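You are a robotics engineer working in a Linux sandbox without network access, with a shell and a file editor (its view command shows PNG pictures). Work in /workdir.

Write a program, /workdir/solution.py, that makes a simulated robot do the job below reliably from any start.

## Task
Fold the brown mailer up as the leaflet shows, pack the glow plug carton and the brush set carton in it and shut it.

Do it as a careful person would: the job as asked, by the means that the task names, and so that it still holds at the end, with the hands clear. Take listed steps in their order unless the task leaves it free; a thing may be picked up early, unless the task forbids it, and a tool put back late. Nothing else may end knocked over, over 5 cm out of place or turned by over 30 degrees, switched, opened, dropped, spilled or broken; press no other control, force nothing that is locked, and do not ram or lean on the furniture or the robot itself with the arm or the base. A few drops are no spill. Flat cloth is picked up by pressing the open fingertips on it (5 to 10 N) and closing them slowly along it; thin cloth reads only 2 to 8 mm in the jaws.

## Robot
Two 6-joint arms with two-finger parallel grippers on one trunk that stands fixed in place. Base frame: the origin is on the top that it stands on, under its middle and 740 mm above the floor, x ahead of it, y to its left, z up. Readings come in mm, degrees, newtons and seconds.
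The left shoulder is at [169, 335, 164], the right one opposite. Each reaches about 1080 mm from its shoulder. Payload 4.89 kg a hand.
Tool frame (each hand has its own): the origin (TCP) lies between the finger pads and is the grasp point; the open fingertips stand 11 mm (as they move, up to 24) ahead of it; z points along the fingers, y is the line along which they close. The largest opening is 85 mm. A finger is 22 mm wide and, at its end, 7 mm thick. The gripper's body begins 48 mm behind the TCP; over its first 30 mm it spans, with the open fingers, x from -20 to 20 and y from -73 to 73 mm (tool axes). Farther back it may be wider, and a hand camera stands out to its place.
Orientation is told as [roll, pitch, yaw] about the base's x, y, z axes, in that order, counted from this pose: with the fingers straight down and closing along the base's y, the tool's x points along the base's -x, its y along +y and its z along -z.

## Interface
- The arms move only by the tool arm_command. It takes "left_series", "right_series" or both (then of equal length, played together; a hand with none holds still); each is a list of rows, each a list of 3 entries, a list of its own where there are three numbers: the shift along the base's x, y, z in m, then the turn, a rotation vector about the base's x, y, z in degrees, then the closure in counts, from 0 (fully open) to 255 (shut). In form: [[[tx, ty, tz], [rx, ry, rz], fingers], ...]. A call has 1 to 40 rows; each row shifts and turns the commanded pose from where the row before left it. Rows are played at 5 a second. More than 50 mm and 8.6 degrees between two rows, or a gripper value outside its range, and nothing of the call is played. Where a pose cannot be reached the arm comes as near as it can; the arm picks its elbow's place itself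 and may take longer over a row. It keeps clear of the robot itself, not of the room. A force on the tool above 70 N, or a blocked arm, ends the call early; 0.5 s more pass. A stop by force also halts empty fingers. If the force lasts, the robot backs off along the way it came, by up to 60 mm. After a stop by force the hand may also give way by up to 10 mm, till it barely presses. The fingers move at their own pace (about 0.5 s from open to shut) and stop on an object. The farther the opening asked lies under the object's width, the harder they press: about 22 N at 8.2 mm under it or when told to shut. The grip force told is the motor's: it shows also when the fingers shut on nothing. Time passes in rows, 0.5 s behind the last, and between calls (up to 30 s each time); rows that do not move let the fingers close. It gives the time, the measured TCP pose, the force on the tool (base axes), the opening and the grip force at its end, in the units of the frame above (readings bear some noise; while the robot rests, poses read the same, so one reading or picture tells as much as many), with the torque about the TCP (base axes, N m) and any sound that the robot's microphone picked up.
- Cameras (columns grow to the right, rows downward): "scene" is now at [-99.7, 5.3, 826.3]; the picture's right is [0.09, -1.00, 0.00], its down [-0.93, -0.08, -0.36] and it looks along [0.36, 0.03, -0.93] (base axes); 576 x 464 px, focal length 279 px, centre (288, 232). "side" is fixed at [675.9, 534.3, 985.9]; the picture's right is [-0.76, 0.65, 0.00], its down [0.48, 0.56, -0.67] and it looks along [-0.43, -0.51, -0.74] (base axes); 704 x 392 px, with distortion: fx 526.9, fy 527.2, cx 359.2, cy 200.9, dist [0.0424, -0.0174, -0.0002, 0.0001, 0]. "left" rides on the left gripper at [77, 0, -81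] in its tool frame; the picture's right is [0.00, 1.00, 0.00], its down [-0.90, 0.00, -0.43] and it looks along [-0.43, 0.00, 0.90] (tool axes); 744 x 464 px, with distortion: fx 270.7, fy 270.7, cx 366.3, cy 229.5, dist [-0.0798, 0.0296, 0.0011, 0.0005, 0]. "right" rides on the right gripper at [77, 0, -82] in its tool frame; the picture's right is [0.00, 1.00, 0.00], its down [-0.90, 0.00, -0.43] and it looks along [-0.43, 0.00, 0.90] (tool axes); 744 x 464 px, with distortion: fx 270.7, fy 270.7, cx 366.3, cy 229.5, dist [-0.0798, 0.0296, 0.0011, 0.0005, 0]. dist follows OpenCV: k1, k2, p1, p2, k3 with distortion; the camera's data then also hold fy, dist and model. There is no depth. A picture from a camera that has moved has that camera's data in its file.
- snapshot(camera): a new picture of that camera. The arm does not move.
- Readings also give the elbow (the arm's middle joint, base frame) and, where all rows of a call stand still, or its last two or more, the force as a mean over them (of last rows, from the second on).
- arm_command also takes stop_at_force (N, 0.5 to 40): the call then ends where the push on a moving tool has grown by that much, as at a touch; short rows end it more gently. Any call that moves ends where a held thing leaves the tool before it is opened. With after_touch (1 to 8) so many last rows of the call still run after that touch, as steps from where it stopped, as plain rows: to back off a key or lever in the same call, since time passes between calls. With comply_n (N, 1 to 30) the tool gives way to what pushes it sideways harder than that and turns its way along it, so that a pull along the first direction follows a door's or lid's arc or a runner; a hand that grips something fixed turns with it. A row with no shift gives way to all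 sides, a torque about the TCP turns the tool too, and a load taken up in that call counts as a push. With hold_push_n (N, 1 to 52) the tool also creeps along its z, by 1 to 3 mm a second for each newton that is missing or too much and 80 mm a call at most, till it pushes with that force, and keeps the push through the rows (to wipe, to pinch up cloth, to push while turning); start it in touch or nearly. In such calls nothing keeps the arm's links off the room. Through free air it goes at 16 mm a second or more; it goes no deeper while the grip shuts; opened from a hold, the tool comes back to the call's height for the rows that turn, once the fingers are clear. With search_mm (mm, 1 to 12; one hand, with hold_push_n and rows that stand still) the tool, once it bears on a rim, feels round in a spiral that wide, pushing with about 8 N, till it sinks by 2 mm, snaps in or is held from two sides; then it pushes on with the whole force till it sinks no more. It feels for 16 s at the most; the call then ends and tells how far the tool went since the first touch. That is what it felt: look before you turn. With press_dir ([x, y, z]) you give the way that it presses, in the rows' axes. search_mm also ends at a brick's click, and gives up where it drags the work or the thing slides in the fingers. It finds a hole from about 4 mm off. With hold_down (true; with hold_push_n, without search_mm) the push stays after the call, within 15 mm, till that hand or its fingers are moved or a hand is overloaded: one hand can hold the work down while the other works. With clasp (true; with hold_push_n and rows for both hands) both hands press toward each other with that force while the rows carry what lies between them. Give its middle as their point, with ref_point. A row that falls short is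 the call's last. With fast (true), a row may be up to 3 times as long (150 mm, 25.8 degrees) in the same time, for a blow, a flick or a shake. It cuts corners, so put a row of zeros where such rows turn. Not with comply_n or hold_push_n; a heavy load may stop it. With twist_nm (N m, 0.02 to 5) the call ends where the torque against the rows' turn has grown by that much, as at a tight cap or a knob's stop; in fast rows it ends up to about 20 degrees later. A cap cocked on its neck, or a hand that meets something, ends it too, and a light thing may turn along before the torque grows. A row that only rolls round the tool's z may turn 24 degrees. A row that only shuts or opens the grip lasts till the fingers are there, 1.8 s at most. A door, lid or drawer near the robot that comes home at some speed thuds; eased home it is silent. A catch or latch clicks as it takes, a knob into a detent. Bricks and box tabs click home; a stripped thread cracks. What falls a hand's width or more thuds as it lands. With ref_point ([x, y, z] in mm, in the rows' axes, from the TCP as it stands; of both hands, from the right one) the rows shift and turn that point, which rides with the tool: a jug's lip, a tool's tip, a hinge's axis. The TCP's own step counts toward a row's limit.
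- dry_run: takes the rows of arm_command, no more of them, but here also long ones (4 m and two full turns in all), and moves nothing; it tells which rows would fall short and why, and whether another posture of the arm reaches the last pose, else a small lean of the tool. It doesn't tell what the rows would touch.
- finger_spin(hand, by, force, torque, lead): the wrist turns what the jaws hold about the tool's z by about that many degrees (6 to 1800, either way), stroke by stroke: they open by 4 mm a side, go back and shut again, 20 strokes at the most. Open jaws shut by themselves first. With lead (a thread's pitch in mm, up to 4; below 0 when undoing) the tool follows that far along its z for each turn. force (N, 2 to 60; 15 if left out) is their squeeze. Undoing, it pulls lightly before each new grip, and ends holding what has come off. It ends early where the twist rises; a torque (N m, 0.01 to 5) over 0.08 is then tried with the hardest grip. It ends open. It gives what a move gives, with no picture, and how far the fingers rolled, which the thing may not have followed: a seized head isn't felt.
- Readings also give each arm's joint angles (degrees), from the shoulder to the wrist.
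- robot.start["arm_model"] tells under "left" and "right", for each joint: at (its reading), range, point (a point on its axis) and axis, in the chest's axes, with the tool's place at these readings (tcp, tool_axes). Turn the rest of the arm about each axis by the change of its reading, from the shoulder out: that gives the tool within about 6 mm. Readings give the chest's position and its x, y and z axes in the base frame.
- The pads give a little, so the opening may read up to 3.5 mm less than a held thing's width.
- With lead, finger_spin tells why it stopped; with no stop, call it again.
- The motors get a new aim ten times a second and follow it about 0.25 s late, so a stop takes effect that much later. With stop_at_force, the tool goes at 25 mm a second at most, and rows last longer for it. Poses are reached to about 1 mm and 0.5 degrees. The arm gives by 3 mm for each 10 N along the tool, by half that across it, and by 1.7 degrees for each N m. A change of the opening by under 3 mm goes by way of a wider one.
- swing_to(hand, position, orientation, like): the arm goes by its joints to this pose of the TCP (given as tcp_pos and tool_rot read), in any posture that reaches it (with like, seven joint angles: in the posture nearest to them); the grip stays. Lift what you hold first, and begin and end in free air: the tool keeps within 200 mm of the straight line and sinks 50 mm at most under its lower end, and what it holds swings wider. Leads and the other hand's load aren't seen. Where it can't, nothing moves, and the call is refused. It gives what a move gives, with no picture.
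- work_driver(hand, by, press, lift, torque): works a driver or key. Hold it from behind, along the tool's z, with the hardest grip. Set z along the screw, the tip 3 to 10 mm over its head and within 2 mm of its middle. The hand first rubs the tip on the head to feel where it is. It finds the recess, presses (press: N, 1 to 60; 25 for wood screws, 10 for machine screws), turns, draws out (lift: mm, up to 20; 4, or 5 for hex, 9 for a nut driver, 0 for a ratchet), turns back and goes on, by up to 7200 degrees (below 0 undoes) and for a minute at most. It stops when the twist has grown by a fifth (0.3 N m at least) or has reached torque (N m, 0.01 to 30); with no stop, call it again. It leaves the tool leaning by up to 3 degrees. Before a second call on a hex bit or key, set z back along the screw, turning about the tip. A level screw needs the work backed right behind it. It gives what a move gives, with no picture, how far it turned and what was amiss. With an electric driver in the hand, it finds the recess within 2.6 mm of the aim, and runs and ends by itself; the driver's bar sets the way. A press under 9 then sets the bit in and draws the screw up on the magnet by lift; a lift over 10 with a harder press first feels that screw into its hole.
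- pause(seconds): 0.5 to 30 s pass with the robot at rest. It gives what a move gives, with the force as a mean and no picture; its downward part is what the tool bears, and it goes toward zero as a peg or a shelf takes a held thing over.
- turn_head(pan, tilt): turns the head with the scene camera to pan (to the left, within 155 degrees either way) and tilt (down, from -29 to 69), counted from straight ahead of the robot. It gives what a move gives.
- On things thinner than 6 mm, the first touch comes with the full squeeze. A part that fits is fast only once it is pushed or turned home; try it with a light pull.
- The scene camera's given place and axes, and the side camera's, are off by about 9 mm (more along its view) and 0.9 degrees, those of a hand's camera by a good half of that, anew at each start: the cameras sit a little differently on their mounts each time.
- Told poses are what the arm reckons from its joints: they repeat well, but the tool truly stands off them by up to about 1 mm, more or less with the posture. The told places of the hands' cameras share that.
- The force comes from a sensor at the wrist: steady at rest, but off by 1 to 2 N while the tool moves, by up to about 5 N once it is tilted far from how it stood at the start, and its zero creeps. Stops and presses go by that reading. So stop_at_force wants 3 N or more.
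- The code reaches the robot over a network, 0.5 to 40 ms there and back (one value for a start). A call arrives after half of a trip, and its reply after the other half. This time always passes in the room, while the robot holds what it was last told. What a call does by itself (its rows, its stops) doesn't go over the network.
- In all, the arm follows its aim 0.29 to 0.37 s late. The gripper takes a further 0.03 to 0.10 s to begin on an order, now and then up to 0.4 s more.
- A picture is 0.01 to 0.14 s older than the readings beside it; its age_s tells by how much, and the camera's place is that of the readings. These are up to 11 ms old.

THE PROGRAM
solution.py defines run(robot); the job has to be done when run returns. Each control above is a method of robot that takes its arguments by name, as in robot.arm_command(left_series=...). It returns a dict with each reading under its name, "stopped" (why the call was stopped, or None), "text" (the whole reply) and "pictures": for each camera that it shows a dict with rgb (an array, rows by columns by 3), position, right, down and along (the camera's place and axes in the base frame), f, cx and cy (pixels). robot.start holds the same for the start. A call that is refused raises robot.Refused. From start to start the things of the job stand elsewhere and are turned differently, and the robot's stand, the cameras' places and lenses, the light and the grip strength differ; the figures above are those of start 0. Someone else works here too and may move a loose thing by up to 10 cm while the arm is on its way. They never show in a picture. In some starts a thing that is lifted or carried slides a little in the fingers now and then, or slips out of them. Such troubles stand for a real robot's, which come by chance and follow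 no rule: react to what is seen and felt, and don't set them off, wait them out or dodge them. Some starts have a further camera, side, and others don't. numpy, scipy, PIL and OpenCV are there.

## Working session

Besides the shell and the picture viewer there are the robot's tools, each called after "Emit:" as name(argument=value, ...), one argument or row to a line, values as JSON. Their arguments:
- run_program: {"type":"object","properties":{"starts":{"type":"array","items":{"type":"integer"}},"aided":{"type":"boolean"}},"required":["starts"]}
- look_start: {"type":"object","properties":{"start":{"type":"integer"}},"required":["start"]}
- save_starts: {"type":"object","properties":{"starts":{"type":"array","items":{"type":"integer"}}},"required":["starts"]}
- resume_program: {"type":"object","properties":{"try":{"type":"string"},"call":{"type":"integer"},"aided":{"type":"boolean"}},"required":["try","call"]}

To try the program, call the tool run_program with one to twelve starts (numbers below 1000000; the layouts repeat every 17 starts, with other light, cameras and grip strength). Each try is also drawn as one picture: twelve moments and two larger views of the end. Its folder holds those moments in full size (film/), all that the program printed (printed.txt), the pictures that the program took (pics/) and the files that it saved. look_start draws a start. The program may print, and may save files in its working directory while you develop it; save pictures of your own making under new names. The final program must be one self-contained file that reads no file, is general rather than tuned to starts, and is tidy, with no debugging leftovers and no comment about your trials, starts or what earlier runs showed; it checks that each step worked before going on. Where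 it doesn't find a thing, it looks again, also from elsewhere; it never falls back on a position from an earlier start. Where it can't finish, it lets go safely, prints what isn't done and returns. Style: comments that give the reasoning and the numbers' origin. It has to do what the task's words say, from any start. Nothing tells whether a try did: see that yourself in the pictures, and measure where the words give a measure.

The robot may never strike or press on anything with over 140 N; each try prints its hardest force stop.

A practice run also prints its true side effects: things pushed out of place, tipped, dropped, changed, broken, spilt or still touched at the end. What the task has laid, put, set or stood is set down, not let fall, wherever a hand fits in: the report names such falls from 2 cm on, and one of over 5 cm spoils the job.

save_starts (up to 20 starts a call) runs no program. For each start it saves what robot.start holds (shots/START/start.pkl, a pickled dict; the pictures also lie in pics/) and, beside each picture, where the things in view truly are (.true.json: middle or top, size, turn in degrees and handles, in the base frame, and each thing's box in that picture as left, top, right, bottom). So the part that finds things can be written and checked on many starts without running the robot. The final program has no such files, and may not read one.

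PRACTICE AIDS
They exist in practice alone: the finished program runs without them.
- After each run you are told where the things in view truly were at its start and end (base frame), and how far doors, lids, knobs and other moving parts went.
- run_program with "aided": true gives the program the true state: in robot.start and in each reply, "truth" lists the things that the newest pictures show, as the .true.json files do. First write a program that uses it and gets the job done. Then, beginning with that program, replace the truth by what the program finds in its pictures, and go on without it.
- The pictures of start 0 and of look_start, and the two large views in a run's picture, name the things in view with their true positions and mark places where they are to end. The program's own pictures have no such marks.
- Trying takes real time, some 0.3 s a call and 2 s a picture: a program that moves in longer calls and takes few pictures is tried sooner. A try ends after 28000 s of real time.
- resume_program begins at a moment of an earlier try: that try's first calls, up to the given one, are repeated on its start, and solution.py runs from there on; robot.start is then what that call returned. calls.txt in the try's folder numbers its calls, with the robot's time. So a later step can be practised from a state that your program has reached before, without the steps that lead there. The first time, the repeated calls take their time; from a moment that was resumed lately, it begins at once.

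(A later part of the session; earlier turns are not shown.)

```bash
cd /workdir; ls; ls dev src; wc -l src/*.py; ls runs | tail -12
```

```text
dev
pics
runs
shots
solution.py
src
start0
dev:
__pycache__
build.py
chain.py
clr.py
colours.py
dbg.py
dry.py
fake.py
feas.py
full.py
geo.py
last.sh
lg.py
lib.py
lib_old.py
m.py
maps.py
off.py
pk.py
plan.py
plan_view.py
search.py
tail.sh
track.py
vis.py

src:
a_geom.py
b_arm.py
c_moves.py
d_see.py
e_plan.py
f_job.py
  177 src/a_geom.py
  188 src/b_arm.py
  309 src/c_moves.py
  324 src/d_see.py
  291 src/e_plan.py
  579 src/f_job.py
 1868 total
074_start12
074_start14
074_start4
075_start0
076_start0
077_start0
078_start0
079_start1
079_start12
079_start2
079_start3
080_start0
```

```bash
cd /workdir; cat src/a_geom.py src/b_arm.py
```

```text
import contextlib
import itertools
from collections import namedtuple

import cv2
import numpy as np
from scipy import ndimage, sparse
from scipy.sparse.csgraph import dijkstra
from scipy.spatial.transform import Rotation

# ---------------------------------------------------------------- geometry (mm, degrees)

HANDS = ('left', 'right')
OTHER = {'left': 'right', 'right': 'left'}
SIGN = {'left': 1, 'right': -1}
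UP = np.array([0., 0., 1.])


def vec(*values):
    return np.array(values, float)


def sind(a):
    return np.sin(np.radians(a))


def cosd(a):
    return np.cos(np.radians(a))


def atand(y, x):
    return np.degrees(np.arctan2(y, x))


def wrap(a):
    return (a + 180) % 360 - 180


def dot(a, b):
    return np.einsum('...i,...i', a, b)


def norm(a):
    return np.sqrt(dot(a, a))


def heading(a):
    return np.stack([cosd(a), sind(a), np.zeros(np.shape(a))], -1)


def turn(rotvec):
    return Rotation.from_rotvec(rotvec, degrees=True).as_matrix()


def steps(first, last, most):
    """Evenly spaced values from first to last, at most `most` apart."""
    return np.linspace(first, last, int(np.ceil(abs(last - first) / most)) + 1)


# A hand's pose: the TCP, the azimuth on which its camera stands, its lean from the vertical
# (a level vector, in degrees, towards where the wrist goes) and the opening.
Pose = namedtuple('Pose', 'tcp cam lean w')


def tool_axes(cam, lean):
    return turn(np.cross(UP, lean)) @ np.stack([heading(cam), heading(cam - 90), -UP], 1)


def tip_length(w):
    """How far the fingertips stand ahead of the TCP: they swing on links, 11 open to 24 shut."""
    return np.sqrt(57.15 ** 2 - (w / 2 - 5.6) ** 2) - 33.25


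class Frame:
    """A frame on the table. With s = -1 its Y is mirrored, so one recipe serves both sides."""

    def __init__(self, x, y, angle, s=1):
        self.origin, self.angle, self.s = vec(x, y, 0), angle, s
        self.place = vec(x, y, angle)
        self.axes = np.stack([heading(angle), s * heading(angle + 90), UP], 1)

    def side(self, s):
        return Frame(*self.place, s)

    def world(self, points):
        return self.origin + np.asarray(points, float) @ self.axes.T

    def local(self, points):
        return (np.asarray(points, float) - self.origin) @ self.axes

    def tip(self, point, cam, w=0, lean=(0, 0), off=(0, 0)):
        """The pose with the fingertips' middle, or the spot `off` from it (tool x, y), at point."""
        cam, lean = self.angle + self.s * cam, self.axes @ vec(*lean, 0)
        spot = vec(off[0], self.s * off[1], tip_length(w))
        return Pose(self.world(point) - tool_axes(cam, lean) @ spot, cam, lean, w)


HERE = np.zeros((1, 3))


def carried(places, points):
    """The points of a frame, for that frame at each of the places (x, y, angle)."""
    (x, y, angle), (u, v, z) = places.T[..., None], np.asarray(points, float).T
    return np.stack([x + u * cosd(angle) - v * sind(angle), y + u * sind(angle) + v * cosd(angle), z + 0 * x], -1)


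def withdrawn(pose, by):
    """The pose drawn back along the fingers."""
    return pose._replace(tcp=pose.tcp - by * tool_axes(pose.cam, pose.lean)[:, 2])


def raised(pose, by):
    return pose._replace(tcp=pose.tcp + by * UP)


# ---------------------------------------------------------------- the mailer
# The blank as measured in pictures of it. Origin: middle of the base, X towards the lid.

CARD = 3.0
Panel = namedtuple('Panel', 'parent hinge azimuth outline')


def make_panels():
    def whole(half):
        return half + [(x, -y) for x, y in half[::-1]]

    panels = {
        'base': Panel(None, None, None, whole([(-54, 90.5), (54, 90.5)])),
        'front': Panel('base', (-54, 0), 180, whole([(-119, 87), (-54, 87)])),
        'back': Panel('base', (54, 0), 0, whole([(54, 87), (119, 87)])),
        'lid': Panel('back', (119, 0), 0, whole([(119, 80), (224, 80)])),
        'tuck': Panel('lid', (224, 0), 0, whole([(224, 74.5), (270, 74.5), (282, 60)]))}
    ear = [(57.5, 87), (116.5, 87), (115, 113), (101, 137.5), (57.5, 137.5)]
    wing = [(122, 80), (125, 95), (134, 109), (146, 121.5), (165, 135), (198, 135), (217, 80)]
    for s in (1, -1):
        for name, parent, outline in (
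                ('front ear', 'front', [(-x, y) for x, y in ear]),
                ('back ear', 'back', ear),
                ('wing', 'lid', wing),
                ('outer', 'base', [(-55.5, 90.5), (55.5, 90.5), (55.5, 155.5), (-55.5, 155.5)]),
                ('top', ('outer', s), [(-55.5, 155.5), (55.5, 155.5), (51.5, 162), (-51.5, 162)]),
                ('inner', ('top', s), [(-51.5, 162), (51.5, 162), (48.5, 225.5), (-48.5, 225.5)])):
            panels[name, s] = Panel(parent, (0, s * outline[0][1]), s * 90, [(x, s * y) for x, y in outline])
    return panels


PANELS = make_panels()


def placed(folds):
    """Each panel's rotation and shift in the mailer's frame, for these fold angles."""
    places = {'base': (np.eye(3), np.zeros(3))}
    for name, panel in PANELS.items():
        if panel.parent:
            fold = turn(np.cross(heading(panel.azimuth), UP) * folds.get(name, 0))
            hinge = vec(*panel.hinge, CARD / 2)
            rotation, shift = places[panel.parent]
            places[name] = rotation @ fold, rotation @ (hinge - fold @ hinge) + shift
    return places


def rim_points(outline, spacing):
    """Points round a flat outline, and the outward normal at each."""
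    points, normals = [], []
    corners = np.array([(*corner, 0) for corner in outline], float)
    for a, b in zip(corners, np.roll(corners, -1, 0)):
        count = int(np.ceil(norm(b - a) / spacing))
        normal = np.cross(b - a, UP) / norm(b - a)
        points += [a + (b - a) * (i + 0.5) / count for i in range(count)]
        normals += [normal * np.sign(normal @ (a - corners.mean(0)))] * count
    return np.array(points), np.array(normals)


def card_points(folds):
    """Corners and edge points of all panels, in the mailer's frame."""
    return np.vstack([np.vstack([rim_points(PANELS[name].outline, 45)[0], np.pad(PANELS[name].outline, ((0, 0), (0, 1)))])
                      @ rotation.T + shift for name, (rotation, shift) in placed(folds).items()])
# ---------------------------------------------------------------- the arms' reach
# Link lengths as robot.start['arm_model'] gives them; the radii wrap the links.

ARM_BASE = vec(60, -420, 164)
LINK_RADII = vec(70, 60, 52, 58, 42, 42, 42, 42, 20, 20, 13, 13)
# What the robot's own guard keeps free round each link, as dry runs tell it.
GUARD = vec(28, 25, 25, 22, 18, 22, 0, -8, -8, -8, -8, -8)
GUARDS = np.maximum.outer(GUARD, GUARD)
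MAST = (np.array([[(0, 0, 0), (-60, 0, 85), (-10, 0, 100)]], float),
        np.array([[(0, 0, 50), (25, 0, 85), (-165, 0, 700)]], float), vec(45, 30, 24))
Posture = namedtuple('Posture', 'pan elbow roll links')


def posture(hand, pose, places=HERE):
    """The arm's elbow-up posture for the pose, carried to each of the places; its links as capsules."""
    mirror = vec(1, -SIGN[hand], 1)
    axes = tool_axes(pose.cam, pose.lean)
    tcp, ahead, aside = np.moveaxis(carried(places, pose.tcp + np.array([0 * UP, axes[:, 2], axes[:, 0]])) * mirror, 1, 0)
    tz, tx = ahead - tcp, aside - tcp
    base, flange = ARM_BASE + 0 * tcp, tcp - 242 * tz
    d = flange - base
    pan = atand(d[:, 1], d[:, 0]) - np.degrees(np.arcsin(np.minimum(1, 134 / norm(d[:, :2]))))
    out, across = heading(pan), heading(pan + 90)
    link = np.cross(tz, across)
    link /= norm(link)[:, None]
    wrist2 = flange - 100 * link
    wrist1 = wrist2 - 127 * across
    x, z = dot(wrist1 - base, out), (wrist1 - base)[:, 2]
    bend = np.degrees(np.arccos(np.clip((x * x + z * z - 425 ** 2 - 392 ** 2) / (2 * 425 * 392), -1, 1)))
    rise = (atand(x, z) - atand(392 * sind(bend), 425 + 392 * cosd(bend)))[:, None]
    elbow = base + 425 * (sind(rise) * out + cosd(rise) * UP)
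    ty, half = np.cross(tz, tx), pose.w / 2
    knuckles, camera = tcp - 62 * tz, tcp - 90 * tz + 77 * tx
    ends = [(base - 164 * UP, base), (base, base + 150 * across),
            (base + 138 * across, elbow + 138 * across), (elbow, elbow + 150 * across),
            (elbow + 7 * across, wrist1), (wrist1 - 10 * across, wrist2),
            (wrist2 - 15 * link, flange), (flange - 15 * tz, tcp - 100 * tz),
            (knuckles - (42 + half / 4) * ty, knuckles + (42 + half / 4) * ty),
            (camera - 10 * ty, camera + 10 * ty),
            (tcp + half * ty + 10 * tz, tcp + (half + 15) * ty - 35 * tz),
            (tcp - half * ty + 10 * tz, tcp - (half + 15) * ty - 35 * tz)]
    first, last = (np.stack(end, 1) * mirror for end in zip(*ends))
    roll = atand(dot(np.cross(tx, link), tz), -dot(link, tx))
    return Posture(-SIGN[hand] * pan, bend, roll, (first, last, LINK_RADII))


def gap(one, other, guard=0):
    """The least distance between two sets of capsules."""
    u, v = (one[1] - one[0])[:, :, None], (other[1] - other[0])[:, None]
    w = one[0][:, :, None] - other[0][:, None]
    uu, uv, vv, uw, vw = dot(u, u) + 1e-6, dot(u, v), dot(v, v) + 1e-6, dot(u, w), dot(v, w)
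    t = np.clip((uv * vw - vv * uw) / (uu * vv - uv * uv + 1e-6), 0, 1)
    k = np.clip((uv * t + vw) / vv, 0, 1)
    t = np.clip((uv * k - uw) / uu, 0, 1)
    return (norm(w + t[..., None] * u - k[..., None] * v) - one[2][:, None] - other[2] - guard).min((1, 2))


def ball_gap(points, links):
    """The least distance between points and a set of capsules."""
    along, offset = (links[1] - links[0])[:, None], points[:, :, None] - links[0][:, None]
    share = np.clip(dot(offset, along) / dot(along, along), 0, 1)
    return (norm(offset - share[..., None] * along) - links[2]).min((1, 2))


# ---------------------------------------------------------------- moving the hands

class Trouble(Exception):
    """A step did not go as meant."""


def blend(a, b, t):
    """The lean turns along with the camera, so that what the hand carries stays level."""
    cam = a.cam + (b.cam - a.cam) * t
    lean = sum(share * turn((cam - pose.cam) * UP) @ pose.lean for pose, share in ((a, 1 - t), (b, t)))
    return Pose(a.tcp + (b.tcp - a.tcp) * t, cam, lean, b.w)


def rotation_between(a, b):
    return Rotation.from_matrix(tool_axes(b.cam, b.lean) @ tool_axes(a.cam, a.lean).T).as_rotvec(degrees=True)


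def unwound(hand, pose):
    """The wrist cannot roll the camera through the way the arm points: count it from there."""
    pan = posture(hand, pose).pan[0]
    return pose._replace(cam=pan + (pose.cam - pan) % 360)


def sampled(hand, way, step, swing):
    """The poses along a way, no more than step mm and swing degrees apart."""
    way = [unwound(hand, pose) for pose in way]
    path = []
    for a, b in zip(way, way[1:]):
        turned = 50 * max(norm(rotation_between(blend(a, b, t), blend(a, b, t + 0.02))) for t in (0, 0.98))
        count = int(max(1, np.ceil(max(norm(b.tcp - a.tcp) / step, turned / swing) - 1e-6)))
        path += [blend(a, b, i / count) for i in range(1, count + 1)]
    return path


class Hands:
    def __init__(self, robot):
        self.robot, self.reading = robot, robot.start
        self.heard = ''
        self.opening = {h: 0 if self.reading[h + '_finger_force'] > 5 else self.width(h) for h in HANDS}
        self.aim = {h: self.pose(h) for h in HANDS}

    def width(self, hand):
        return self.reading[hand + '_gripper_width']

    def force(self, hand):
        return vec(*self.reading[hand + '_force'])

    def axes(self, hand):
        told = Rotation.from_euler('xyz', self.reading[hand + '_tool_rot'], degrees=True)
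        return told.as_matrix() @ np.diag([-1., 1, -1])

    def pose(self, hand):
        axes = self.axes(hand)
        back = -axes[:, 2]
        level = vec(back[0], back[1], 0)
        lean = level * atand(norm(level), back[2]) / max(norm(level), 1e-9)
        camera = turn(-np.cross(UP, lean)) @ axes[:, 0]
        return Pose(vec(*self.reading[hand + '_tcp_pos']), atand(camera[1], camera[0]), lean, self.opening[hand])

    def fingertips(self, hand):
        return self.pose(hand).tcp + tip_length(self.width(hand)) * self.axes(hand)[:, 2]

    def series(self, hand, path):
        """Rows count from the last aim, from which a loaded arm gives way."""
        return {hand + '_series': [[((pose.tcp - last.tcp) / 1000).tolist(), rotation_between(last, pose).tolist(),
                                    int(round(255 * max(0, 1 - pose.w / 85.2)))]
                                   for last, pose in zip([self.aim[hand], *path], path)]}

    def can(self, hand, *way):
        """Whether the robot's own check lets the hand go this way."""
        path = sampled(hand, [self.aim[hand], *way], 110, 25)
        return 'would fall short' not in self.robot.dry_run(**self.series(hand, path[:40]))['text']

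    def play(self, hand, path, **options):
        self.reading = self.robot.arm_command(**self.series(hand, path), **options)
        self.heard += self.reading['text']
        self.opening[hand] = path[-1].w
        self.aim[hand] = path[-1]
        stopped = self.reading['stopped']
        if stopped or 'measured one' in self.reading['text']:
            # Both arms now count from where they stand, so a hand that was pressing must press anew.
            pressed, self.aim = self.aim[OTHER[hand]], {h: self.pose(h) for h in HANDS}
            if norm(pressed.tcp - self.aim[OTHER[hand]].tcp) > 2.5:
                self.play(OTHER[hand], [pressed])
        return stopped

    def move(self, hand, *way, step=45, swing=8.2):
        """Go through the poses. A call also ends when something comes off the fingers, or at a jolt
        in the hand that holds the work down: then go on."""
        path = sampled(hand, [self.aim[hand], *way], step, swing)
        for _ in range(8):
            part, path = path[:40], path[40:]
            stopped = self.play(hand, part)
            if 'out of reach' in self.reading['text'] and norm(self.pose(hand).tcp - part[-1].tcp) > 12:
                raise Trouble(f'the {hand} arm fell short')
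            if stopped:
                if 'left the tool' not in stopped and f'({OTHER[hand]} hand)' not in stopped:
                    raise Trouble(f'the {hand} arm was stopped: {stopped}')
                here = self.pose(hand)
                nearest = int(np.argmin([norm(pose.tcp - here.tcp) for pose in part]))
                path = sampled(hand, [here, part[nearest]], step, swing) + part[nearest + 1:] + path
            if not path:
                return
        raise Trouble(f'the {hand} arm keeps stopping')

    def weigh(self, hand, pose, **pace):
        """Go to the pose and read the force there: rows that stand still give it as a mean."""
        self.move(hand, pose, pose, pose, pose, **pace)
        return self.force(hand)

    def feel(self, hand, pose, force):
        """Go slowly towards the pose; True if the hand touched something on the way."""
        path = sampled(hand, [self.aim[hand], pose], 5, 8.2)
        return bool(self.play(hand, path, stop_at_force=force))

    def grip(self, hand, w):
        self.move(hand, self.aim[hand]._replace(w=w))

    def settle(self, hand):
        """For a hand in free air: count from where it is, which takes out any lasting lag."""
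        self.aim[hand] = self.pose(hand)

    def wait(self, seconds):
        self.reading = self.robot.pause(seconds=seconds)
```

```bash
cd /workdir; cat src/c_moves.py
```

```text
# ---------------------------------------------------------------- the hand movements of each fold
# All are given in the mailer's frame, with the working hand on its +Y side.

# A crease springs back to 0.6 of the angle at which it was held for some seconds, so each is
# held at about 152 degrees to stand square afterwards. Only the tuck is spared that: the lid has
# no latch and stays shut by the friction of the tuck, which must keep its spring.
DWELL = 6
STANDING = {'front': 90, 'back': 91, 'tuck': 15}
EARS = ('back ear', 'front ear')
FLAP = ('outer', 'top', 'inner')
OPEN = {'lid': -25, 'tuck': 58}
EDGE = {'front': 65, 'tuck': 58}


def rest_pose(hand):
    """Out of the other arm's way, looking back at the work: the mat, not the brown floor, is then behind it."""
    return Pose(vec(410, SIGN[hand] * 320, 335), -SIGN[hand] * 120, 50 * heading(SIGN[hand] * 60), 0)


def second_view(hand, middle):
    """Over the blank with the camera turned half round from rest: the two pictures tell its mount's error."""
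    return Pose(vec(np.clip(middle[0] + 40, 270, 330), middle[1] / 2 + SIGN[hand] * 50, 310), SIGN[hand] * 90, 0 * UP, 0)


def idle_poses(hand):
    """At rest, or swung outwards so that the other arm can reach in beside this one's foot."""
    s = SIGN[hand]
    return [rest_pose(hand)] + [Pose(vec(60, s * 420, 380) + 370 * heading(s * a), s * (a + 200), 0 * UP, 0) for a in (0, 55, 110)]


def against(f, panel, folds, point, cam, lean=(0, 0)):
    """The shut fingertips (22 x 14 mm) laid against the outside of a panel, at this flat point."""
    rotation, shift = placed(folds)[panel]
    outward = -rotation[:, 2]
    along = outward @ tool_axes(cam, vec(*lean, 0))
    reach = 11 * abs(along[0]) + 7 * abs(along[1]) + 12 * max(0, along[2])
    return f.tip(rotation @ vec(*point, 0) + shift + reach * outward, cam, 0, lean)


def edge_pose(f, panel, y, cam, u, a=0):
    """The side of the shut fingertips at u from the hinge of a panel's free edge that stands at angle a."""
    hinge, azimuth = {'front': (-54, 180), 'tuck': (224, 0)}[panel]
    out = heading(azimuth)
    point = vec(hinge, y, CARD / 2) + (u * cosd(a) + 0.5 * sind(a)) * out + (u * sind(a) - 0.5 * cosd(a)) * UP
    return f.tip(point, cam, 0, a / 5 * out[:2], off=(-11 * np.sign(cosd(cam - azimuth)), 0))


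# The blank's inner corners, where a fingertip cannot slide off, and the way into each.
NOOKS = (((236, 82.5), 225), ((67.5, 145.5), 225), ((-67.5, 145.5), 315))


def push_way(f, nook, direction, length, cam):
    """Shoving the flat blank by an inner corner, the fingertips just clear of the table."""
    spot, inward = vec(*nook[0], 1.2), heading(nook[1])
    start = f.tip(spot - 9 * inward, cam)
    return [raised(start, 40), start, f.tip(spot, cam), f.tip(spot + length * heading(direction), cam)]


def edge_hold(f, panel, y):
    """On the base, in line with the push on that edge, leaning away from it."""
    return f.tip((30, y, CARD), 90, 0, (8, 0)) if panel == 'front' else f.tip((20, y, CARD), 90, 0, (-10, 0))


def corner_hold(f, cam):
    """On the base's far corner, the fingers wide apart so that the mailer cannot turn under them."""
    return f.tip((25, -62, CARD), cam, 75, (6, 0))


def flap_hold(f, y):
    """On the far side flap, beyond the ears, so that the lid can lie over the base."""
    return f.tip((0, y, CARD), -90, 72, (0, (y + 205) * -0.6))


def slope(panel, folds):
    """The angle between the table and the front wall or the tuck."""
    return sum(folds.get(name, 0) for name in {'front': ('front',), 'tuck': ('back', 'lid', 'tuck')}[panel])


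def pinch_pose(f, panel, folds, y, cam, slant, r=24, w=0, aside=0):
    """Pinching the front wall or the tuck at this slant, r from its crease; aside counts outwards."""
    rotation, shift = placed(folds)[panel]
    crease = rotation @ vec(PANELS[panel].hinge[0], y, CARD / 2) + shift
    out = heading(PANELS[panel].azimuth)
    tips = crease + (r * cosd(slant) + aside * sind(slant)) * out + (r * sind(slant) - aside * cosd(slant)) * UP
    return f.tip(tips, cam, w, (90 - slant) * out[:2])


def catch_way(f, panel, folds, y, cam=90):
    """Down over the panel's free edge. If the panel lies low, the outer finger gets under it and draws it up."""
    slant = np.clip(slope(panel, folds), 62, 110)
    low = EDGE[panel] * sind(max(0, slant - slope(panel, folds)))
    closing = [pinch_pose(f, panel, folds, y, cam, slant, 24 + t * low / 3.5, t * (38 + low / 3), t * 0.55 * low)
               for t in (1, 0.75, 0.5, 0.25, 0)]
    return [withdrawn(closing[0], 65), *closing]


def carry_pose(f, back, cam, r=24):
    """Holding the tuck, with lid and back wall stretched in line at this angle."""
    return pinch_pose(f, 'tuck', {'back': back}, 0, cam, np.interp(back, (0, 28, 80, 115), (62, 88, 92, 104)), r)


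def back_sweep(f, cam):
    """The fingertip starts near the tuck's end and climbs: friction then lifts the card instead of
    buckling it. Once the lid is clear of the knuckles it slides down to the wall itself."""
    def at(a, r):
        return against(f, 'back', {'back': a}, (54 + r, 10), cam)
    there = [raised(at(38, 192), 130)] + [at(a, min(204, 177 + 0.4 * a)) for a in steps(38, 128, 7.5)]
    there += [at(128, 150), at(128, 100), at(130, 50), at(145, 50), at(170, 50)]
    back = [at(140, 50), at(128, 50), at(126, 200)] + [at(a, 204) for a in steps(118, 78, 8)]
    return there, back + [raised(back[-1], 60)]


def front_sweep(f, cam):
    def at(a):
        return against(f, 'front', {'front': a}, (-54 - max(50, 64 - a / 4), 60), cam, (-15, 6))
    start = f.tip((-134, 60, 7), cam, 0, (-15, 6))
    there = [withdrawn(start, 90), start] + [at(a) for a in steps(22, 161, 10)]
    return there, [at(a) for a in (135, 115, 95, 75)] + [withdrawn(at(70), 60)]


def ear_sweep(f, ear, first=-35):
    """Squaring the walls has bent the ears outwards, the back one to behind the wing, so for that one
    the hand lies low at first."""
    def at(a):
        x, lean = (80, (np.interp(a, (-30, 30), (0, -18)), np.interp(a, (-20, 45), (55, 42)))) if ear == 'back ear' else (-80, (-8, 25))
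        return against(f, (ear, 1), {**STANDING, (ear, 1): a}, (x, np.interp(a, (-35, 20), (134, 127))), 180, lean)
    there = [at(a) for a in steps(first - 18, 153, 12)]
    return [withdrawn(there[0], 70), *there], [at(a) for a in (135, 115, 95, 75)] + [withdrawn(at(70), 70)]


def wing_sweep(f):
    lean = (-32, 35)

    def at(a):
        return against(f, ('wing', 1), {**STANDING, ('wing', 1): a}, (164, 122), 180, lean)
    start = f.tip((88, 130, 112), 180, 0, lean)
    there = [withdrawn(start, 90), start] + [at(a) for a in steps(-20, 153, 12)]
    return there, [at(a) for a in (135, 115, 95, 75)] + [withdrawn(at(70), 70)]


def clamp_pose(f, z=CARD, w=0, tilt=0):
    """Pinching the front wall down at its foot; tilt rocks the mailer about its far side."""
    arm = vec(0, 40.5, z)
    return f.tip(vec(-54, -90.5, 0) + turn(vec(tilt, 0, 0)) @ arm, -90, w, (0, -tilt))


def clamp_way(f):
    """In from the front, where the knuckles pass the tuck."""
    return [f.tip((-90, -50, 130), -90, 32), f.tip((-75, -50, 82), -90, 32), clamp_pose(f, 76, 32), clamp_pose(f, 8, 32)]


def roll_way(f):
    """One finger raises the side flap, tips it over the ears and draws it down inside, the other
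    backing the wall. It keeps its place on the card: dragged inwards, a fingertip folds up."""
    def at(y, z, w=30, lean=20, back=7):
        return f.tip((-20, y, z), 180, w, (-6, lean), off=(0, -w / 2 - back))

    def about(y, z, a, r):
        """The spot r from the hinge (y, z) on the outside of card that stands at angle a."""
        return y + r * cosd(a) + 1.5 * sind(a), z + r * sind(a) - 1.5 * cosd(a)
    enter = [at(245, 110, 0), at(245, 13, 0), at(219, 13, 0)]
    rise = [at(83 + 136 * cosd(a), 136 * sind(a) - 20, 0 if a < 35 else 30) for a in steps(16, 65, 7)]
    rise += [at(*about(90.5, 1.5, a, r)) for a, r in ((72, 108), (80, 103), (88, 100))]
    tip = [at(*about(90.5, 66.5, a, 34), 30, 29 - a / 10) for a in steps(100, 160, 15)]
    tip += [at(*about(84, 67, a, 20.5), w, lean, 0)
            for a, w, lean in ((170, 30, 12), (185, 30, 12), (200, 30, 11), (215, 30, 9), (232, 30, 6))]
    home = [lock_pose(f, 42, 30, 10, 81), lock_pose(f, 34, 34, 22, 80), lock_pose(f, 26, 34, 35, 80)]
    home += [lock_pose(f, z, w, 35, y) for z, w, y in ((26, 27, 83), (27.5, 20, 85), (29, 13, 86.5), (31, 0, 87.3))]
    return enter, rise, tip, home


def lock_pose(f, z, w, lean=35, y=87.3):
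    """Astride the side wall, leaning so far that the palm meets its top before the fingertips meet the base."""
    return f.tip((-21 + 1.5 * lean, y, z), 180, w, (-lean, 0))


def nudge_way(f):
    """A fingertip behind the wing rocks the back wall forward: it then settles at its most upright."""
    return [f.tip((x, 108, z), 180) for x, z in ((105, 215), (105, 135), (56, 135), (100, 135), (100, 215))]


def rim_hold(f):
    """On the outer half of the far side wall's top, outside the wing's path."""
    return f.tip((5, -92, 68), -90, 0, (0, -15), off=(-3, 0))


def opening_way(f, folds, y):
    """Holding the tuck, pull the lid back and bend the tuck forward at once; then ease both."""
    def at(lid, tuck):
        return pinch_pose(f, 'tuck', {'back': 89, 'lid': lid}, y, 90, 89 + lid + tuck)
    return ([at(*a) for a in np.linspace((folds['lid'], folds['tuck']), (-62, 110), 9)],
            [at(*a) for a in np.linspace((-55, 100), (-27, 64), 4)])


def fork_pose(f, lid, tuck, r, w=50, out=0):
    """Fingers astride the lid's front corner: the front one on the tuck, r from the corner, and the
    rear one on the lid, as soon as a lean of 25 degrees lets it get there."""
    places = placed({'back': 90, 'lid': lid, 'tuck': tuck})
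    tip = places['tuck'][0] @ vec(224 + r, 0, -out) + places['tuck'][1]
    rotation, shift = places['lid']
    depth = (tip - shift) @ rotation[:, 2]
    lean = np.degrees(np.arccos(np.clip(depth / w, -1, 1))) - lid
    return f.tip(tip, 90, w, (min(lean, 25), 0), off=(0, -w / 2))


# Lid angle, tuck angle and r on the way to shut. The tuck's end passes the front wall's top at a lid
# angle of 58, and clears it by 10 mm if it is bent to 115 then; after that it slides down past the finger.
SHUTTING = np.array([(-15, 72, 38), (5, 80, 38), (25, 88, 38), (42, 100, 38), (50, 112, 37), (56, 117, 35),
                     (62, 115, 30), (70, 106, 24), (80, 97, 12), (88, 91, 2), (91, 90, 0)])


def shutting_way(f, folds):
    """From wherever the lid rests. At the end the fingers draw it forward, which jams the tuck against the front wall."""
    lid = min(folds['lid'], 75)
    corners = [(lid, folds['tuck'], np.interp(lid, SHUTTING[:, 0], SHUTTING[:, 2])), *SHUTTING[SHUTTING[:, 0] > lid + 8]]
    first = fork_pose(f, *corners[0])
    way = [fork_pose(f, *c) for a, b in zip(corners, corners[1:]) for c in np.linspace(a, b, 4)[1:]]
    return [raised(first, 60), raised(first, 10), *way, way[-1]._replace(tcp=way[-1].tcp - 3 * f.axes[:, 0])]


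Carton = namedtuple('Carton', 'name colour size')
CARTONS = (Carton('glow plug carton', 'yellow', (110, 52, 18)), Carton('brush set carton', 'blue', (78, 48, 19)))


def carton_grasp(f, carton, cam, lean, shut=False):
    """Across the carton's width, the fingertips 7 mm over the table; f has X along the carton."""
    open_ = f.tip((0, 0, 7 + 11 * sind(abs(lean))), cam, carton.size[1], (lean, 0))
    return open_._replace(w=0 if shut else carton.size[1] + 24)


def carton_corners(carton):
    return vec(*carton.size) * vec((1, 1, 0), (1, -1, 0), (-1, -1, 0), (-1, 1, 0)) / 2


def carton_shove(f, carton, direction, length, cam, lean):
    """The shut fingers push through the carton's middle."""
    ahead = heading(direction)
    touch = -(abs(ahead) @ carton.size / 2 + 9) * ahead + (5 + 11 * sind(norm(lean))) * UP
    start, end = (f.tip(touch + by * ahead, cam, 0, lean) for by in (-12, length))
    return [raised(start, 45), start, end, raised(f.tip(touch + (length - 12) * ahead, cam, 0, lean), 45)]


def pack_pose(f, carton, cam):
    """Holding the carton along the box with its underside at the table's level."""
    return f.tip((0, 0, 7), cam, carton.size[1])._replace(w=0)


# What each step asks of the arms, for the planner: the holding hand's pose, and telling poses of
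# the working hand, each with the folds that the mailer has then.

def edge_needs(f, folds, panel, y, cam):
    poses = [(edge_pose(f, panel, y, cam, EDGE[panel] + beyond, a), {**folds, panel: max(a, 20)}) for beyond, a in ((8, 0), (0, 80))]
    return edge_hold(f, panel, y), poses


def front_edge_needs(f, folds, y, cam):
    return edge_needs(f, folds, 'front', y, cam)


def tuck_edge_needs(f, folds, y, cam):
    return edge_needs(f, folds, 'tuck', y, cam)


def front_needs(f, folds, holding_cam, cam):
    there = front_sweep(f, cam)[0]
    return corner_hold(f, holding_cam), [(there[1], folds), (there[-1], {**folds, 'front': 154})]


def back_needs(f, folds, y, cam):
    there = back_sweep(f, cam)[0]
    poses = [(there[-1], 154), (there[13], 128), (there[1], 60)] + [(carry_pose(f, a, cam), a) for a in (80, 115)]
    return flap_hold(f, y), [(catch_way(f, 'tuck', folds, 0, cam)[1], {**folds, 'back': 15})] + [(pose, {**folds, 'back': a}) for pose, a in poses]


def side_needs(f, folds):
    enter, rise, tip, home = roll_way(f)
    poses = [way[i] for way in (ear_sweep(f, EARS[0])[0], ear_sweep(f, EARS[1])[0], wing_sweep(f)[0]) for i in (1, 9, -1)]
    poses += [tip[4], home[0], lock_pose(f, 1, 0)]
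    return clamp_pose(f), [(pose, folds) for pose in poses] + [(pose, {**folds, ('outer', 1): a}) for pose, a in ((enter[1], 12), (rise[4], 45))]


def open_needs(f, folds, y):
    there = opening_way(f, folds, y)[0]
    return rim_hold(f), [(there[0], folds), (there[-1], {**folds, 'lid': -62, 'tuck': 110})]


def shut_needs(f, folds):
    return rim_hold(f), [(fork_pose(f, lid, tuck, r), {**folds, 'lid': lid, 'tuck': tuck}) for lid, tuck, r in [(-25, 62, 38), *SHUTTING[1::4]]]


def handle_needs(f, folds, panel, y):
    return None, [(pose, folds) for pose in catch_way(f, panel, folds, y)[3::-3]] + [(withdrawn(catch_way(f, panel, folds, y)[-1], 70), folds)]


def front_handle_needs(f, folds, y):
    return handle_needs(f, folds, 'front', y)


def tuck_handle_needs(f, folds, y):
    return handle_needs(f, folds, 'tuck', y)


# The front wall has a thumb notch in its middle.
OPTIONS = {front_edge_needs: [(y, cam) for y in (28, -28, 58, -58) for cam in (180, 0)],
           tuck_edge_needs: [(y, cam) for y in (0, 42, -42) for cam in (0, 180)],
           front_needs: [(holding_cam, cam) for holding_cam in (0, 180) for cam in (90, 180)],
           back_needs: [(y, cam) for y in (-205, -175) for cam in (90, -90)],
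           side_needs: [()], open_needs: [(25,)], shut_needs: [()],
           front_handle_needs: [(26,), (-26,), (58,), (-58,)], tuck_handle_needs: [(0,), (40,), (-40,)]}
```

```bash
cd /workdir; cat src/e_plan.py
```

```text
# ---------------------------------------------------------------- planning where to work
# The arms' common reach is small, so the mailer is slid to a fit place for each step. A place is
# rated by its least margin in mm; a joint's degrees count as about what the tool moves for them.

Step = namedtuple('Step', 'needs folds sides', defaults=((1, -1),))
Way = namedtuple('Way', 'margin hand s option')
Grasp = namedtuple('Grasp', 'hand idle cam lean')
HOPELESS, ENOUGH, AMPLE = -15, 8, 25
GRID_STEP, GRID_CORNER, GRID_SHAPE = vec(18, 18, 10), vec(0, -252, -180), (22, 29, 36)
NODES = np.indices(GRID_SHAPE).reshape(3, -1).T
PLACES = GRID_CORNER + GRID_STEP * NODES
# A degree's turn moves the blank's rim by about 3 mm.
EFFORT = vec(1, 1, 3)


def mirrored(folds, s):
    return {(name[0], s * name[1]) if isinstance(name, tuple) else name: a for name, a in folds.items()}


def spread_out(points, count):
    """So many of the points, as far apart as may be."""
    chosen = list(points[:1])
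    while 0 < len(chosen) < count:
        chosen.append(points[norm(points[:, None] - np.array(chosen)).min(1).argmax()])
    return np.array(chosen).reshape(-1, 3)


def some(links, rows, columns=slice(None)):
    return links[0][rows, columns], links[1][rows, columns], links[2][columns]


def between(one, other, count):
    """Places on the straight way from one to the other, turning the short way round."""
    change = other - one
    return one + np.linspace(0, 1, count)[:, None] * vec(*change[:2], wrap(change[2]))


def effort(one, other):
    change = other - one
    change[..., 2] = wrap(change[..., 2])
    return norm(change * EFFORT)


def aloofness(spots):
    """How far outside the stretch of table on which the mailer is slid and turned."""
    return abs(spots[..., 1]) - 380


def shoved(f, spot, shift):
    """Where a push at a spot takes the flat blank: friction acts about its centre of area, at a mean 130 mm."""
    place = f.place
    for _ in range(10):
        at, centre = carried(place[None], [spot * vec(1, f.s, 0), (65, 0, 0)])[0]
        spin = np.degrees(np.cross(at - centre, shift / 10)[2] / (130 ** 2 + dot(at - centre, at - centre)))
        place = at + shift / 10 + turn(spin * UP) @ (place * vec(1, 1, 0) - at) + (place[2] + spin) * UP
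    return place


class Planner:
    def __init__(self, room):
        self.room, self.shapes, self.barred = room, {}, []

    def choices(self, step):
        """Hand, side and option for a step, without those that were lately tried in vain."""
        ways = [(hand, s, option) for option in OPTIONS[step.needs] for s in step.sides for hand in HANDS]
        return [way for way in ways if (step.needs, *way) not in self.barred] or ways

    def shape(self, folds):
        """The mailer's points, and a few of those that stand up: what lies flat passes under the robot."""
        key = str(sorted(folds.items(), key=str))
        if key not in self.shapes:
            points = card_points(folds)
            self.shapes[key] = points, spread_out(points[points[:, 2] > 12], 22)
        return self.shapes[key]

    def arm_margin(self, hand, pose, places=HERE):
        """The joints' limits are 159 (elbow, where the arm meets itself) and 175 (roll)."""
        arm = posture(hand, pose, places)
        margin = np.min([5 * (156 - arm.elbow), 2 * (arm.elbow - 15), 3 * (170 - abs(arm.roll))], 0)
        live = margin > HOPELESS
        first, last, radii = some(arm.links, live, slice(5, None))
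        clear = np.minimum(lookup(self.room.free, first), lookup(self.room.free, last)) - radii
        tips = carried(places[live], [withdrawn(pose, -tip_length(pose.w)).tcp])[:, 0]
        margin[live] = np.min([margin[live], clear.min(1), lookup(self.room.free, tips) - 12,
                               gap(some(arm.links, live, slice(4, None)), MAST, 8),
                               gap(some(arm.links, live, slice(7, None)), some(arm.links, live, slice(3)), 20)], 0)
        return margin, arm.links

    def margins(self, needs, folds, hand, s, option, places):
        f = Frame(0, 0, 0, s)
        hold, work = needs(f, mirrored(folds, s), *option)
        base = np.pad(PANELS['base'].outline, ((0, 0), (0, 1)))
        margin = lookup(self.room.inside, carried(places, base)).min(1) + 5
        if hold is None:
            other = posture(OTHER[hand], rest_pose(OTHER[hand]), 0 * places).links
        else:
            other = posture(OTHER[hand], hold, places).links
            margin = np.minimum(margin, lookup(self.room.inside, carried(places, [hold.tcp])[:, 0]) - 25)
            live = margin > HOPELESS
            margin[live] = np.minimum(margin[live], self.free_margin(OTHER[hand], [hold, withdrawn(hold, 100)], None, places[live]))
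        for pose, shape in work:
            live = np.flatnonzero(margin > HOPELESS)
            own, links = self.arm_margin(hand, pose, places[live])
            margin[live] = np.minimum(margin[live], own)
            links, live = some(links, own > HOPELESS), live[own > HOPELESS]
            if not len(live):
                break
            points, high = (carried(places[live], f.world(p)) for p in self.shape(shape))
            found = [margin[live], gap(links, some(other, live), GUARDS), lookup(self.room.free, points).min(1) + 5]
            if high.shape[1]:
                for thing in (MAST, some(links, slice(None), slice(7)), some(other, live, slice(7))):
                    found.append(ball_gap(high, thing))
            margin[live] = np.min(found, 0)
        return np.clip(margin, HOPELESS, AMPLE)

    def ways(self, step, f):
        """The ways to do a step with the mailer where it is, best first."""
        return sorted((Way(self.margins(step.needs, step.folds, *way, f.place[None])[0], *way) for way in self.choices(step)),
                      key=lambda way: -way.margin)

    def best_margins(self, step, places):
        best = np.full(len(places), float(HOPELESS))
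        for way in self.choices(step):
            lacking = best < AMPLE
            if lacking.any():
                best[lacking] = np.maximum(best[lacking], self.margins(step.needs, step.folds, *way, places[lacking]))
        return best

    def costs_from(self, place, margin):
        """The cost of sliding from the place to each node of the grid, dear where the margin is small."""
        toll = np.where(margin > HOPELESS / 2, 1 + (np.maximum(0, 12 - margin) / 3) ** 2, np.inf)
        near = np.argsort(effort(place, PLACES))[:8]
        links = [(np.full(8, len(PLACES)), near, (effort(place, PLACES[near]) + 1) * np.minimum(toll[near], 200))]
        for step in np.indices((3, 3, 3)).reshape(3, -1).T - 1:
            if step.any():
                to = np.ravel_multi_index((NODES + step).T, GRID_SHAPE, mode=('clip', 'clip', 'wrap'))
                at = np.flatnonzero(np.isfinite(toll[to]) & ((NODES[to] - NODES)[:, :2] == step[:2]).all(1))
                links.append((at, to[at], norm(step * GRID_STEP * EFFORT) * toll[to[at]]))
        at, to, cost = (np.concatenate(part) for part in zip(*links))
        costs, before = dijkstra(sparse.csr_matrix((cost, (at, to)), (len(PLACES) + 1,) * 2),
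                                 indices=len(PLACES), return_predecessors=True)
        return costs[:-1], before

    def slide(self, handle, step, then, f):
        """How to take hold of the mailer and through which places to slide it for a step; None if
        that gains nothing. Places near the middle, and those that suit the next step too, come first."""
        best, found = self.ways(step, f)[0].margin - 22, None
        rated = np.full(len(PLACES), np.nan)
        for grip in [way for way in self.ways(Step(handle, step.folds), f) if way.margin > -3][:5]:
            if best > AMPLE - 10:
                break
            costs, before = self.costs_from(f.place, self.margins(handle, step.folds, *grip[1:], PLACES))
            loss = costs / 100 + np.maximum(0, abs(PLACES[:, 1]) - 110) / 15 + max(0, ENOUGH - grip.margin)
            for batch in np.array_split(np.argsort(loss), 40):
                batch = batch[AMPLE - loss[batch] > best]
                if not len(batch):
                    break
                new = batch[np.isnan(rated[batch])]
                rated[new] = self.best_margins(step, PLACES[new])
                rated[new[rated[new] < 3]] = -np.inf
                if then:
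                    new = new[rated[new] - loss[new] > best]
                    rated[new] -= np.maximum(0, 15 - self.best_margins(then, PLACES[new])) / 3
                node = batch[np.argmax(rated[batch] - loss[batch])]
                if rated[node] - loss[node] > best:
                    best, path = rated[node] - loss[node], [node]
                    while before[path[0]] < len(PLACES):
                        path.insert(0, before[path[0]])
                    found = grip, [f.place, *PLACES[path]]
        return found and (found[0], self.straightened(handle, step.folds, *found))

    def straightened(self, handle, folds, grip, places):
        """Leave out the places that a straight slide passes just as safely."""
        margin = self.margins(handle, folds, *grip[1:], np.array(places))
        kept = [0]
        while kept[-1] < len(places) - 1:
            i = kept[-1]
            kept.append(next((k for k in range(len(places) - 1, i + 1, -1)
                              if self.margins(handle, folds, *grip[1:], between(places[i], places[k], 25)).min()
                              >= min(12, margin[i:k + 1].min()) - 1), i + 1))
        return [places[i] for i in kept]

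    def push(self, f, steps_wanted):
        """The shove of the flat blank after which one of these steps is best done: hand and poses."""
        pushes = []
        for s, nook, turned, length in itertools.product((1, -1), NOOKS, (-35, 0, 35), (25, 50, 80, 120)):
            g = f.side(s)
            after = shoved(g, vec(*nook[0], 0), length * g.axes @ heading(nook[1] + turned))
            ways = [(hand, push_way(g, nook, nook[1] + turned, length, cam)) for hand in HANDS for cam in (0, 180)]
            reach = [self.free_margin(hand, way[1::2])[0] for hand, way in ways]
            # On its way the blank must come no nearer to anything than it is.
            clear = lookup(self.room.free, carried(between(f.place, after, 6), self.shape({})[0])).min(1)
            if max(reach) > 3 and clear.min() >= min(clear[0] - 3, 10):
                pushes.append((after, length, ways[int(np.argmax(reach))]))
        if pushes:
            places, lengths, ways = zip(*pushes)
            # A shove ends some 10 mm and 5 degrees off what is foreseen, so its neighbours count too.
            misses = vec(10, 10, 5) * np.vstack([HERE, np.eye(3), -np.eye(3)])
            around = (np.array(places)[:, None] + misses).reshape(-1, 3)
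            score = np.max([self.best_margins(step, around) for step in steps_wanted], 0)
            return ways[int(np.argmax(score.reshape(len(places), -1).mean(1) - np.array(lengths) / 30))]

    def free_margin(self, hand, poses, other=None, places=HERE):
        """For these poses, carried to each of the places, with the other hand at the given pose or at rest."""
        other = posture(OTHER[hand], other or rest_pose(OTHER[hand])).links
        margin = np.full(len(places), float(AMPLE))
        for pose in poses:
            live = np.flatnonzero(margin > HOPELESS)
            own, links = self.arm_margin(hand, pose, places[live])
            margin[live] = np.minimum(margin[live], own)
            live = live[own > HOPELESS]
            margin[live] = np.minimum(margin[live], gap(some(links, own > HOPELESS), other, GUARDS))
        return margin

    def grasps(self, carton, places, leans=(0, 15, -15, 30, -30)):
        """For a carton at each of the places, the ways to pick it up and what each is worth."""
        ways, worth = [], []
        for hand, cam, lean in itertools.product(HANDS, (0, 180), leans):
            grasp = carton_grasp(Frame(0, 0, 0), carton, cam, lean)
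            for i, idle in enumerate(idle_poses(OTHER[hand])):
                margin = self.free_margin(hand, [grasp, raised(grasp, 45)], idle, places)
                ways.append(Grasp(hand, idle, cam, lean))
                worth.append(np.where(margin > 0, 10 + np.minimum(margin, 15) - abs(lean) / 6 - i, margin))
        return ways, np.array(worth)

    def parking(self, carton, grasp):
        """A free spot outside the folding's stretch, on the hand's own side if may be; or None."""
        room = self.room
        free = room.mat & (room.inside > 55) & (room.flat > 90)
        spots = PLAN[::4, ::4][free[::4, ::4]]
        spots = spots[(spots[:, 0] > 100) & (aloofness(spots) > 0) & (norm(abs(spots) - vec(60, 420, 0)) > 200)]
        spots = np.vstack([spots + turned * UP for turned in range(0, 360, 20)])
        held = carton_grasp(Frame(0, 0, 0), carton, grasp.cam, grasp.lean)
        upright = carton_grasp(Frame(0, 0, 0), carton, grasp.cam, 0)
        margin = self.free_margin(grasp.hand, [held, raised(held, 45), upright], None, spots)
        roll = abs(posture(grasp.hand, held, spots).roll)
        score = 4 * margin - roll / 5 - norm(spots[:, :2] - vec(300, SIGN[grasp.hand] * 480)) / 6
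        return spots[np.argmax(np.where(margin > 5, score, -np.inf))] if (margin > 5).any() else None

    def nudges(self, carton, place):
        """The shoves that bring a carton from beside an arm's foot to where it can be picked up, best first."""
        f = Frame(*place)
        shoves = list(itertools.product((0, 90, 180, 270), (40, 70, 100)))
        after = np.array([place + length * heading(f.angle + way) for way, length in shoves])
        outward = f.local(f.origin + heading(atand(place[1] - 420 * np.sign(place[1]), place[0] - 60)))[:2]
        found = []
        for (way, length), there, worth in zip(shoves, after, self.grasps(carton, after)[1].max(0)):
            passed = carried(between(place, there, 5), carton_corners(carton))
            clear = lookup(self.room.flat, passed).min(1)
            if clear.min() < min(clear[0] - 3, 10) or lookup(self.room.inside, there) < 45:
                continue
            for hand, cam, lean in itertools.product(HANDS, (90, -90, 0, 180), (0, 20, 35)):
                poses = carton_shove(f, carton, way, length, way + cam, lean * outward)
                for i, idle in enumerate(idle_poses(OTHER[hand])):
                    margin = self.free_margin(hand, poses[:3], idle)[0]
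                    if margin > -8:
                        found.append((worth + min(margin, 10) - length / 20 - i / 2 - 2 * (cam % 180 == 0), hand, idle, poses))
        return [nudge[1:] for nudge in sorted(found, key=lambda nudge: -nudge[0])]

    def load_margin(self, hand, poses, other, card):
        """For a carton in the hand, taken as three balls in a row."""
        balls = np.array([pose.tcp + tool_axes(pose.cam, pose.lean) @ vec(x, 0, 15) for pose in poses for x in (-40, 0, 40)])
        things = MAST, posture(OTHER[hand], other).links, some(posture(hand, poses[0]).links, slice(None), slice(1))
        return min(lookup(self.room.free, balls).min(), norm(balls[:, None] - card).min(initial=np.inf),
                   *(ball_gap(balls[None], thing)[0] for thing in things)) - 26

    def routes(self, hand, start, goal, other, card, heights, laden):
        """Up, across and down: first the ways that keep clear of the robot, the room and the card's points."""
        def over(pose, height):
            least, top = min(5, self.free_margin(hand, [pose], other)[0] - 3), 0
            for rise in steps(0, max(0, height - pose.tcp[2]), 40)[1:]:
                if self.free_margin(hand, [raised(pose, rise)], other)[0] < least:
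                    break
                top = rise
            return raised(pose, top)
        tight = []
        for via, height in itertools.product((None, (330, 0), (400, SIGN[hand] * 280), (220, 0), (480, 0)), heights):
            way = [over(start, height), over(goal, height)]
            if via:
                way.insert(1, blend(*(unwound(hand, pose) for pose in way), 0.5)._replace(tcp=vec(*via, height)))
            poses = sampled(hand, way, 45, 20)[:-1]
            margin = self.free_margin(hand, poses, other)[0]
            if len(card) and poses:
                margin = min(margin, *(ball_gap(card[None], posture(hand, pose).links)[0] for pose in poses))
            if laden and poses:
                margin = min(margin, self.load_margin(hand, poses, other, card))
            if margin >= 5:
                yield [*way, goal]
            elif margin > HOPELESS:
                tight.append((margin, [*way, goal]))
        yield from (way for _, way in sorted(tight, key=lambda route: -route[0]))
```

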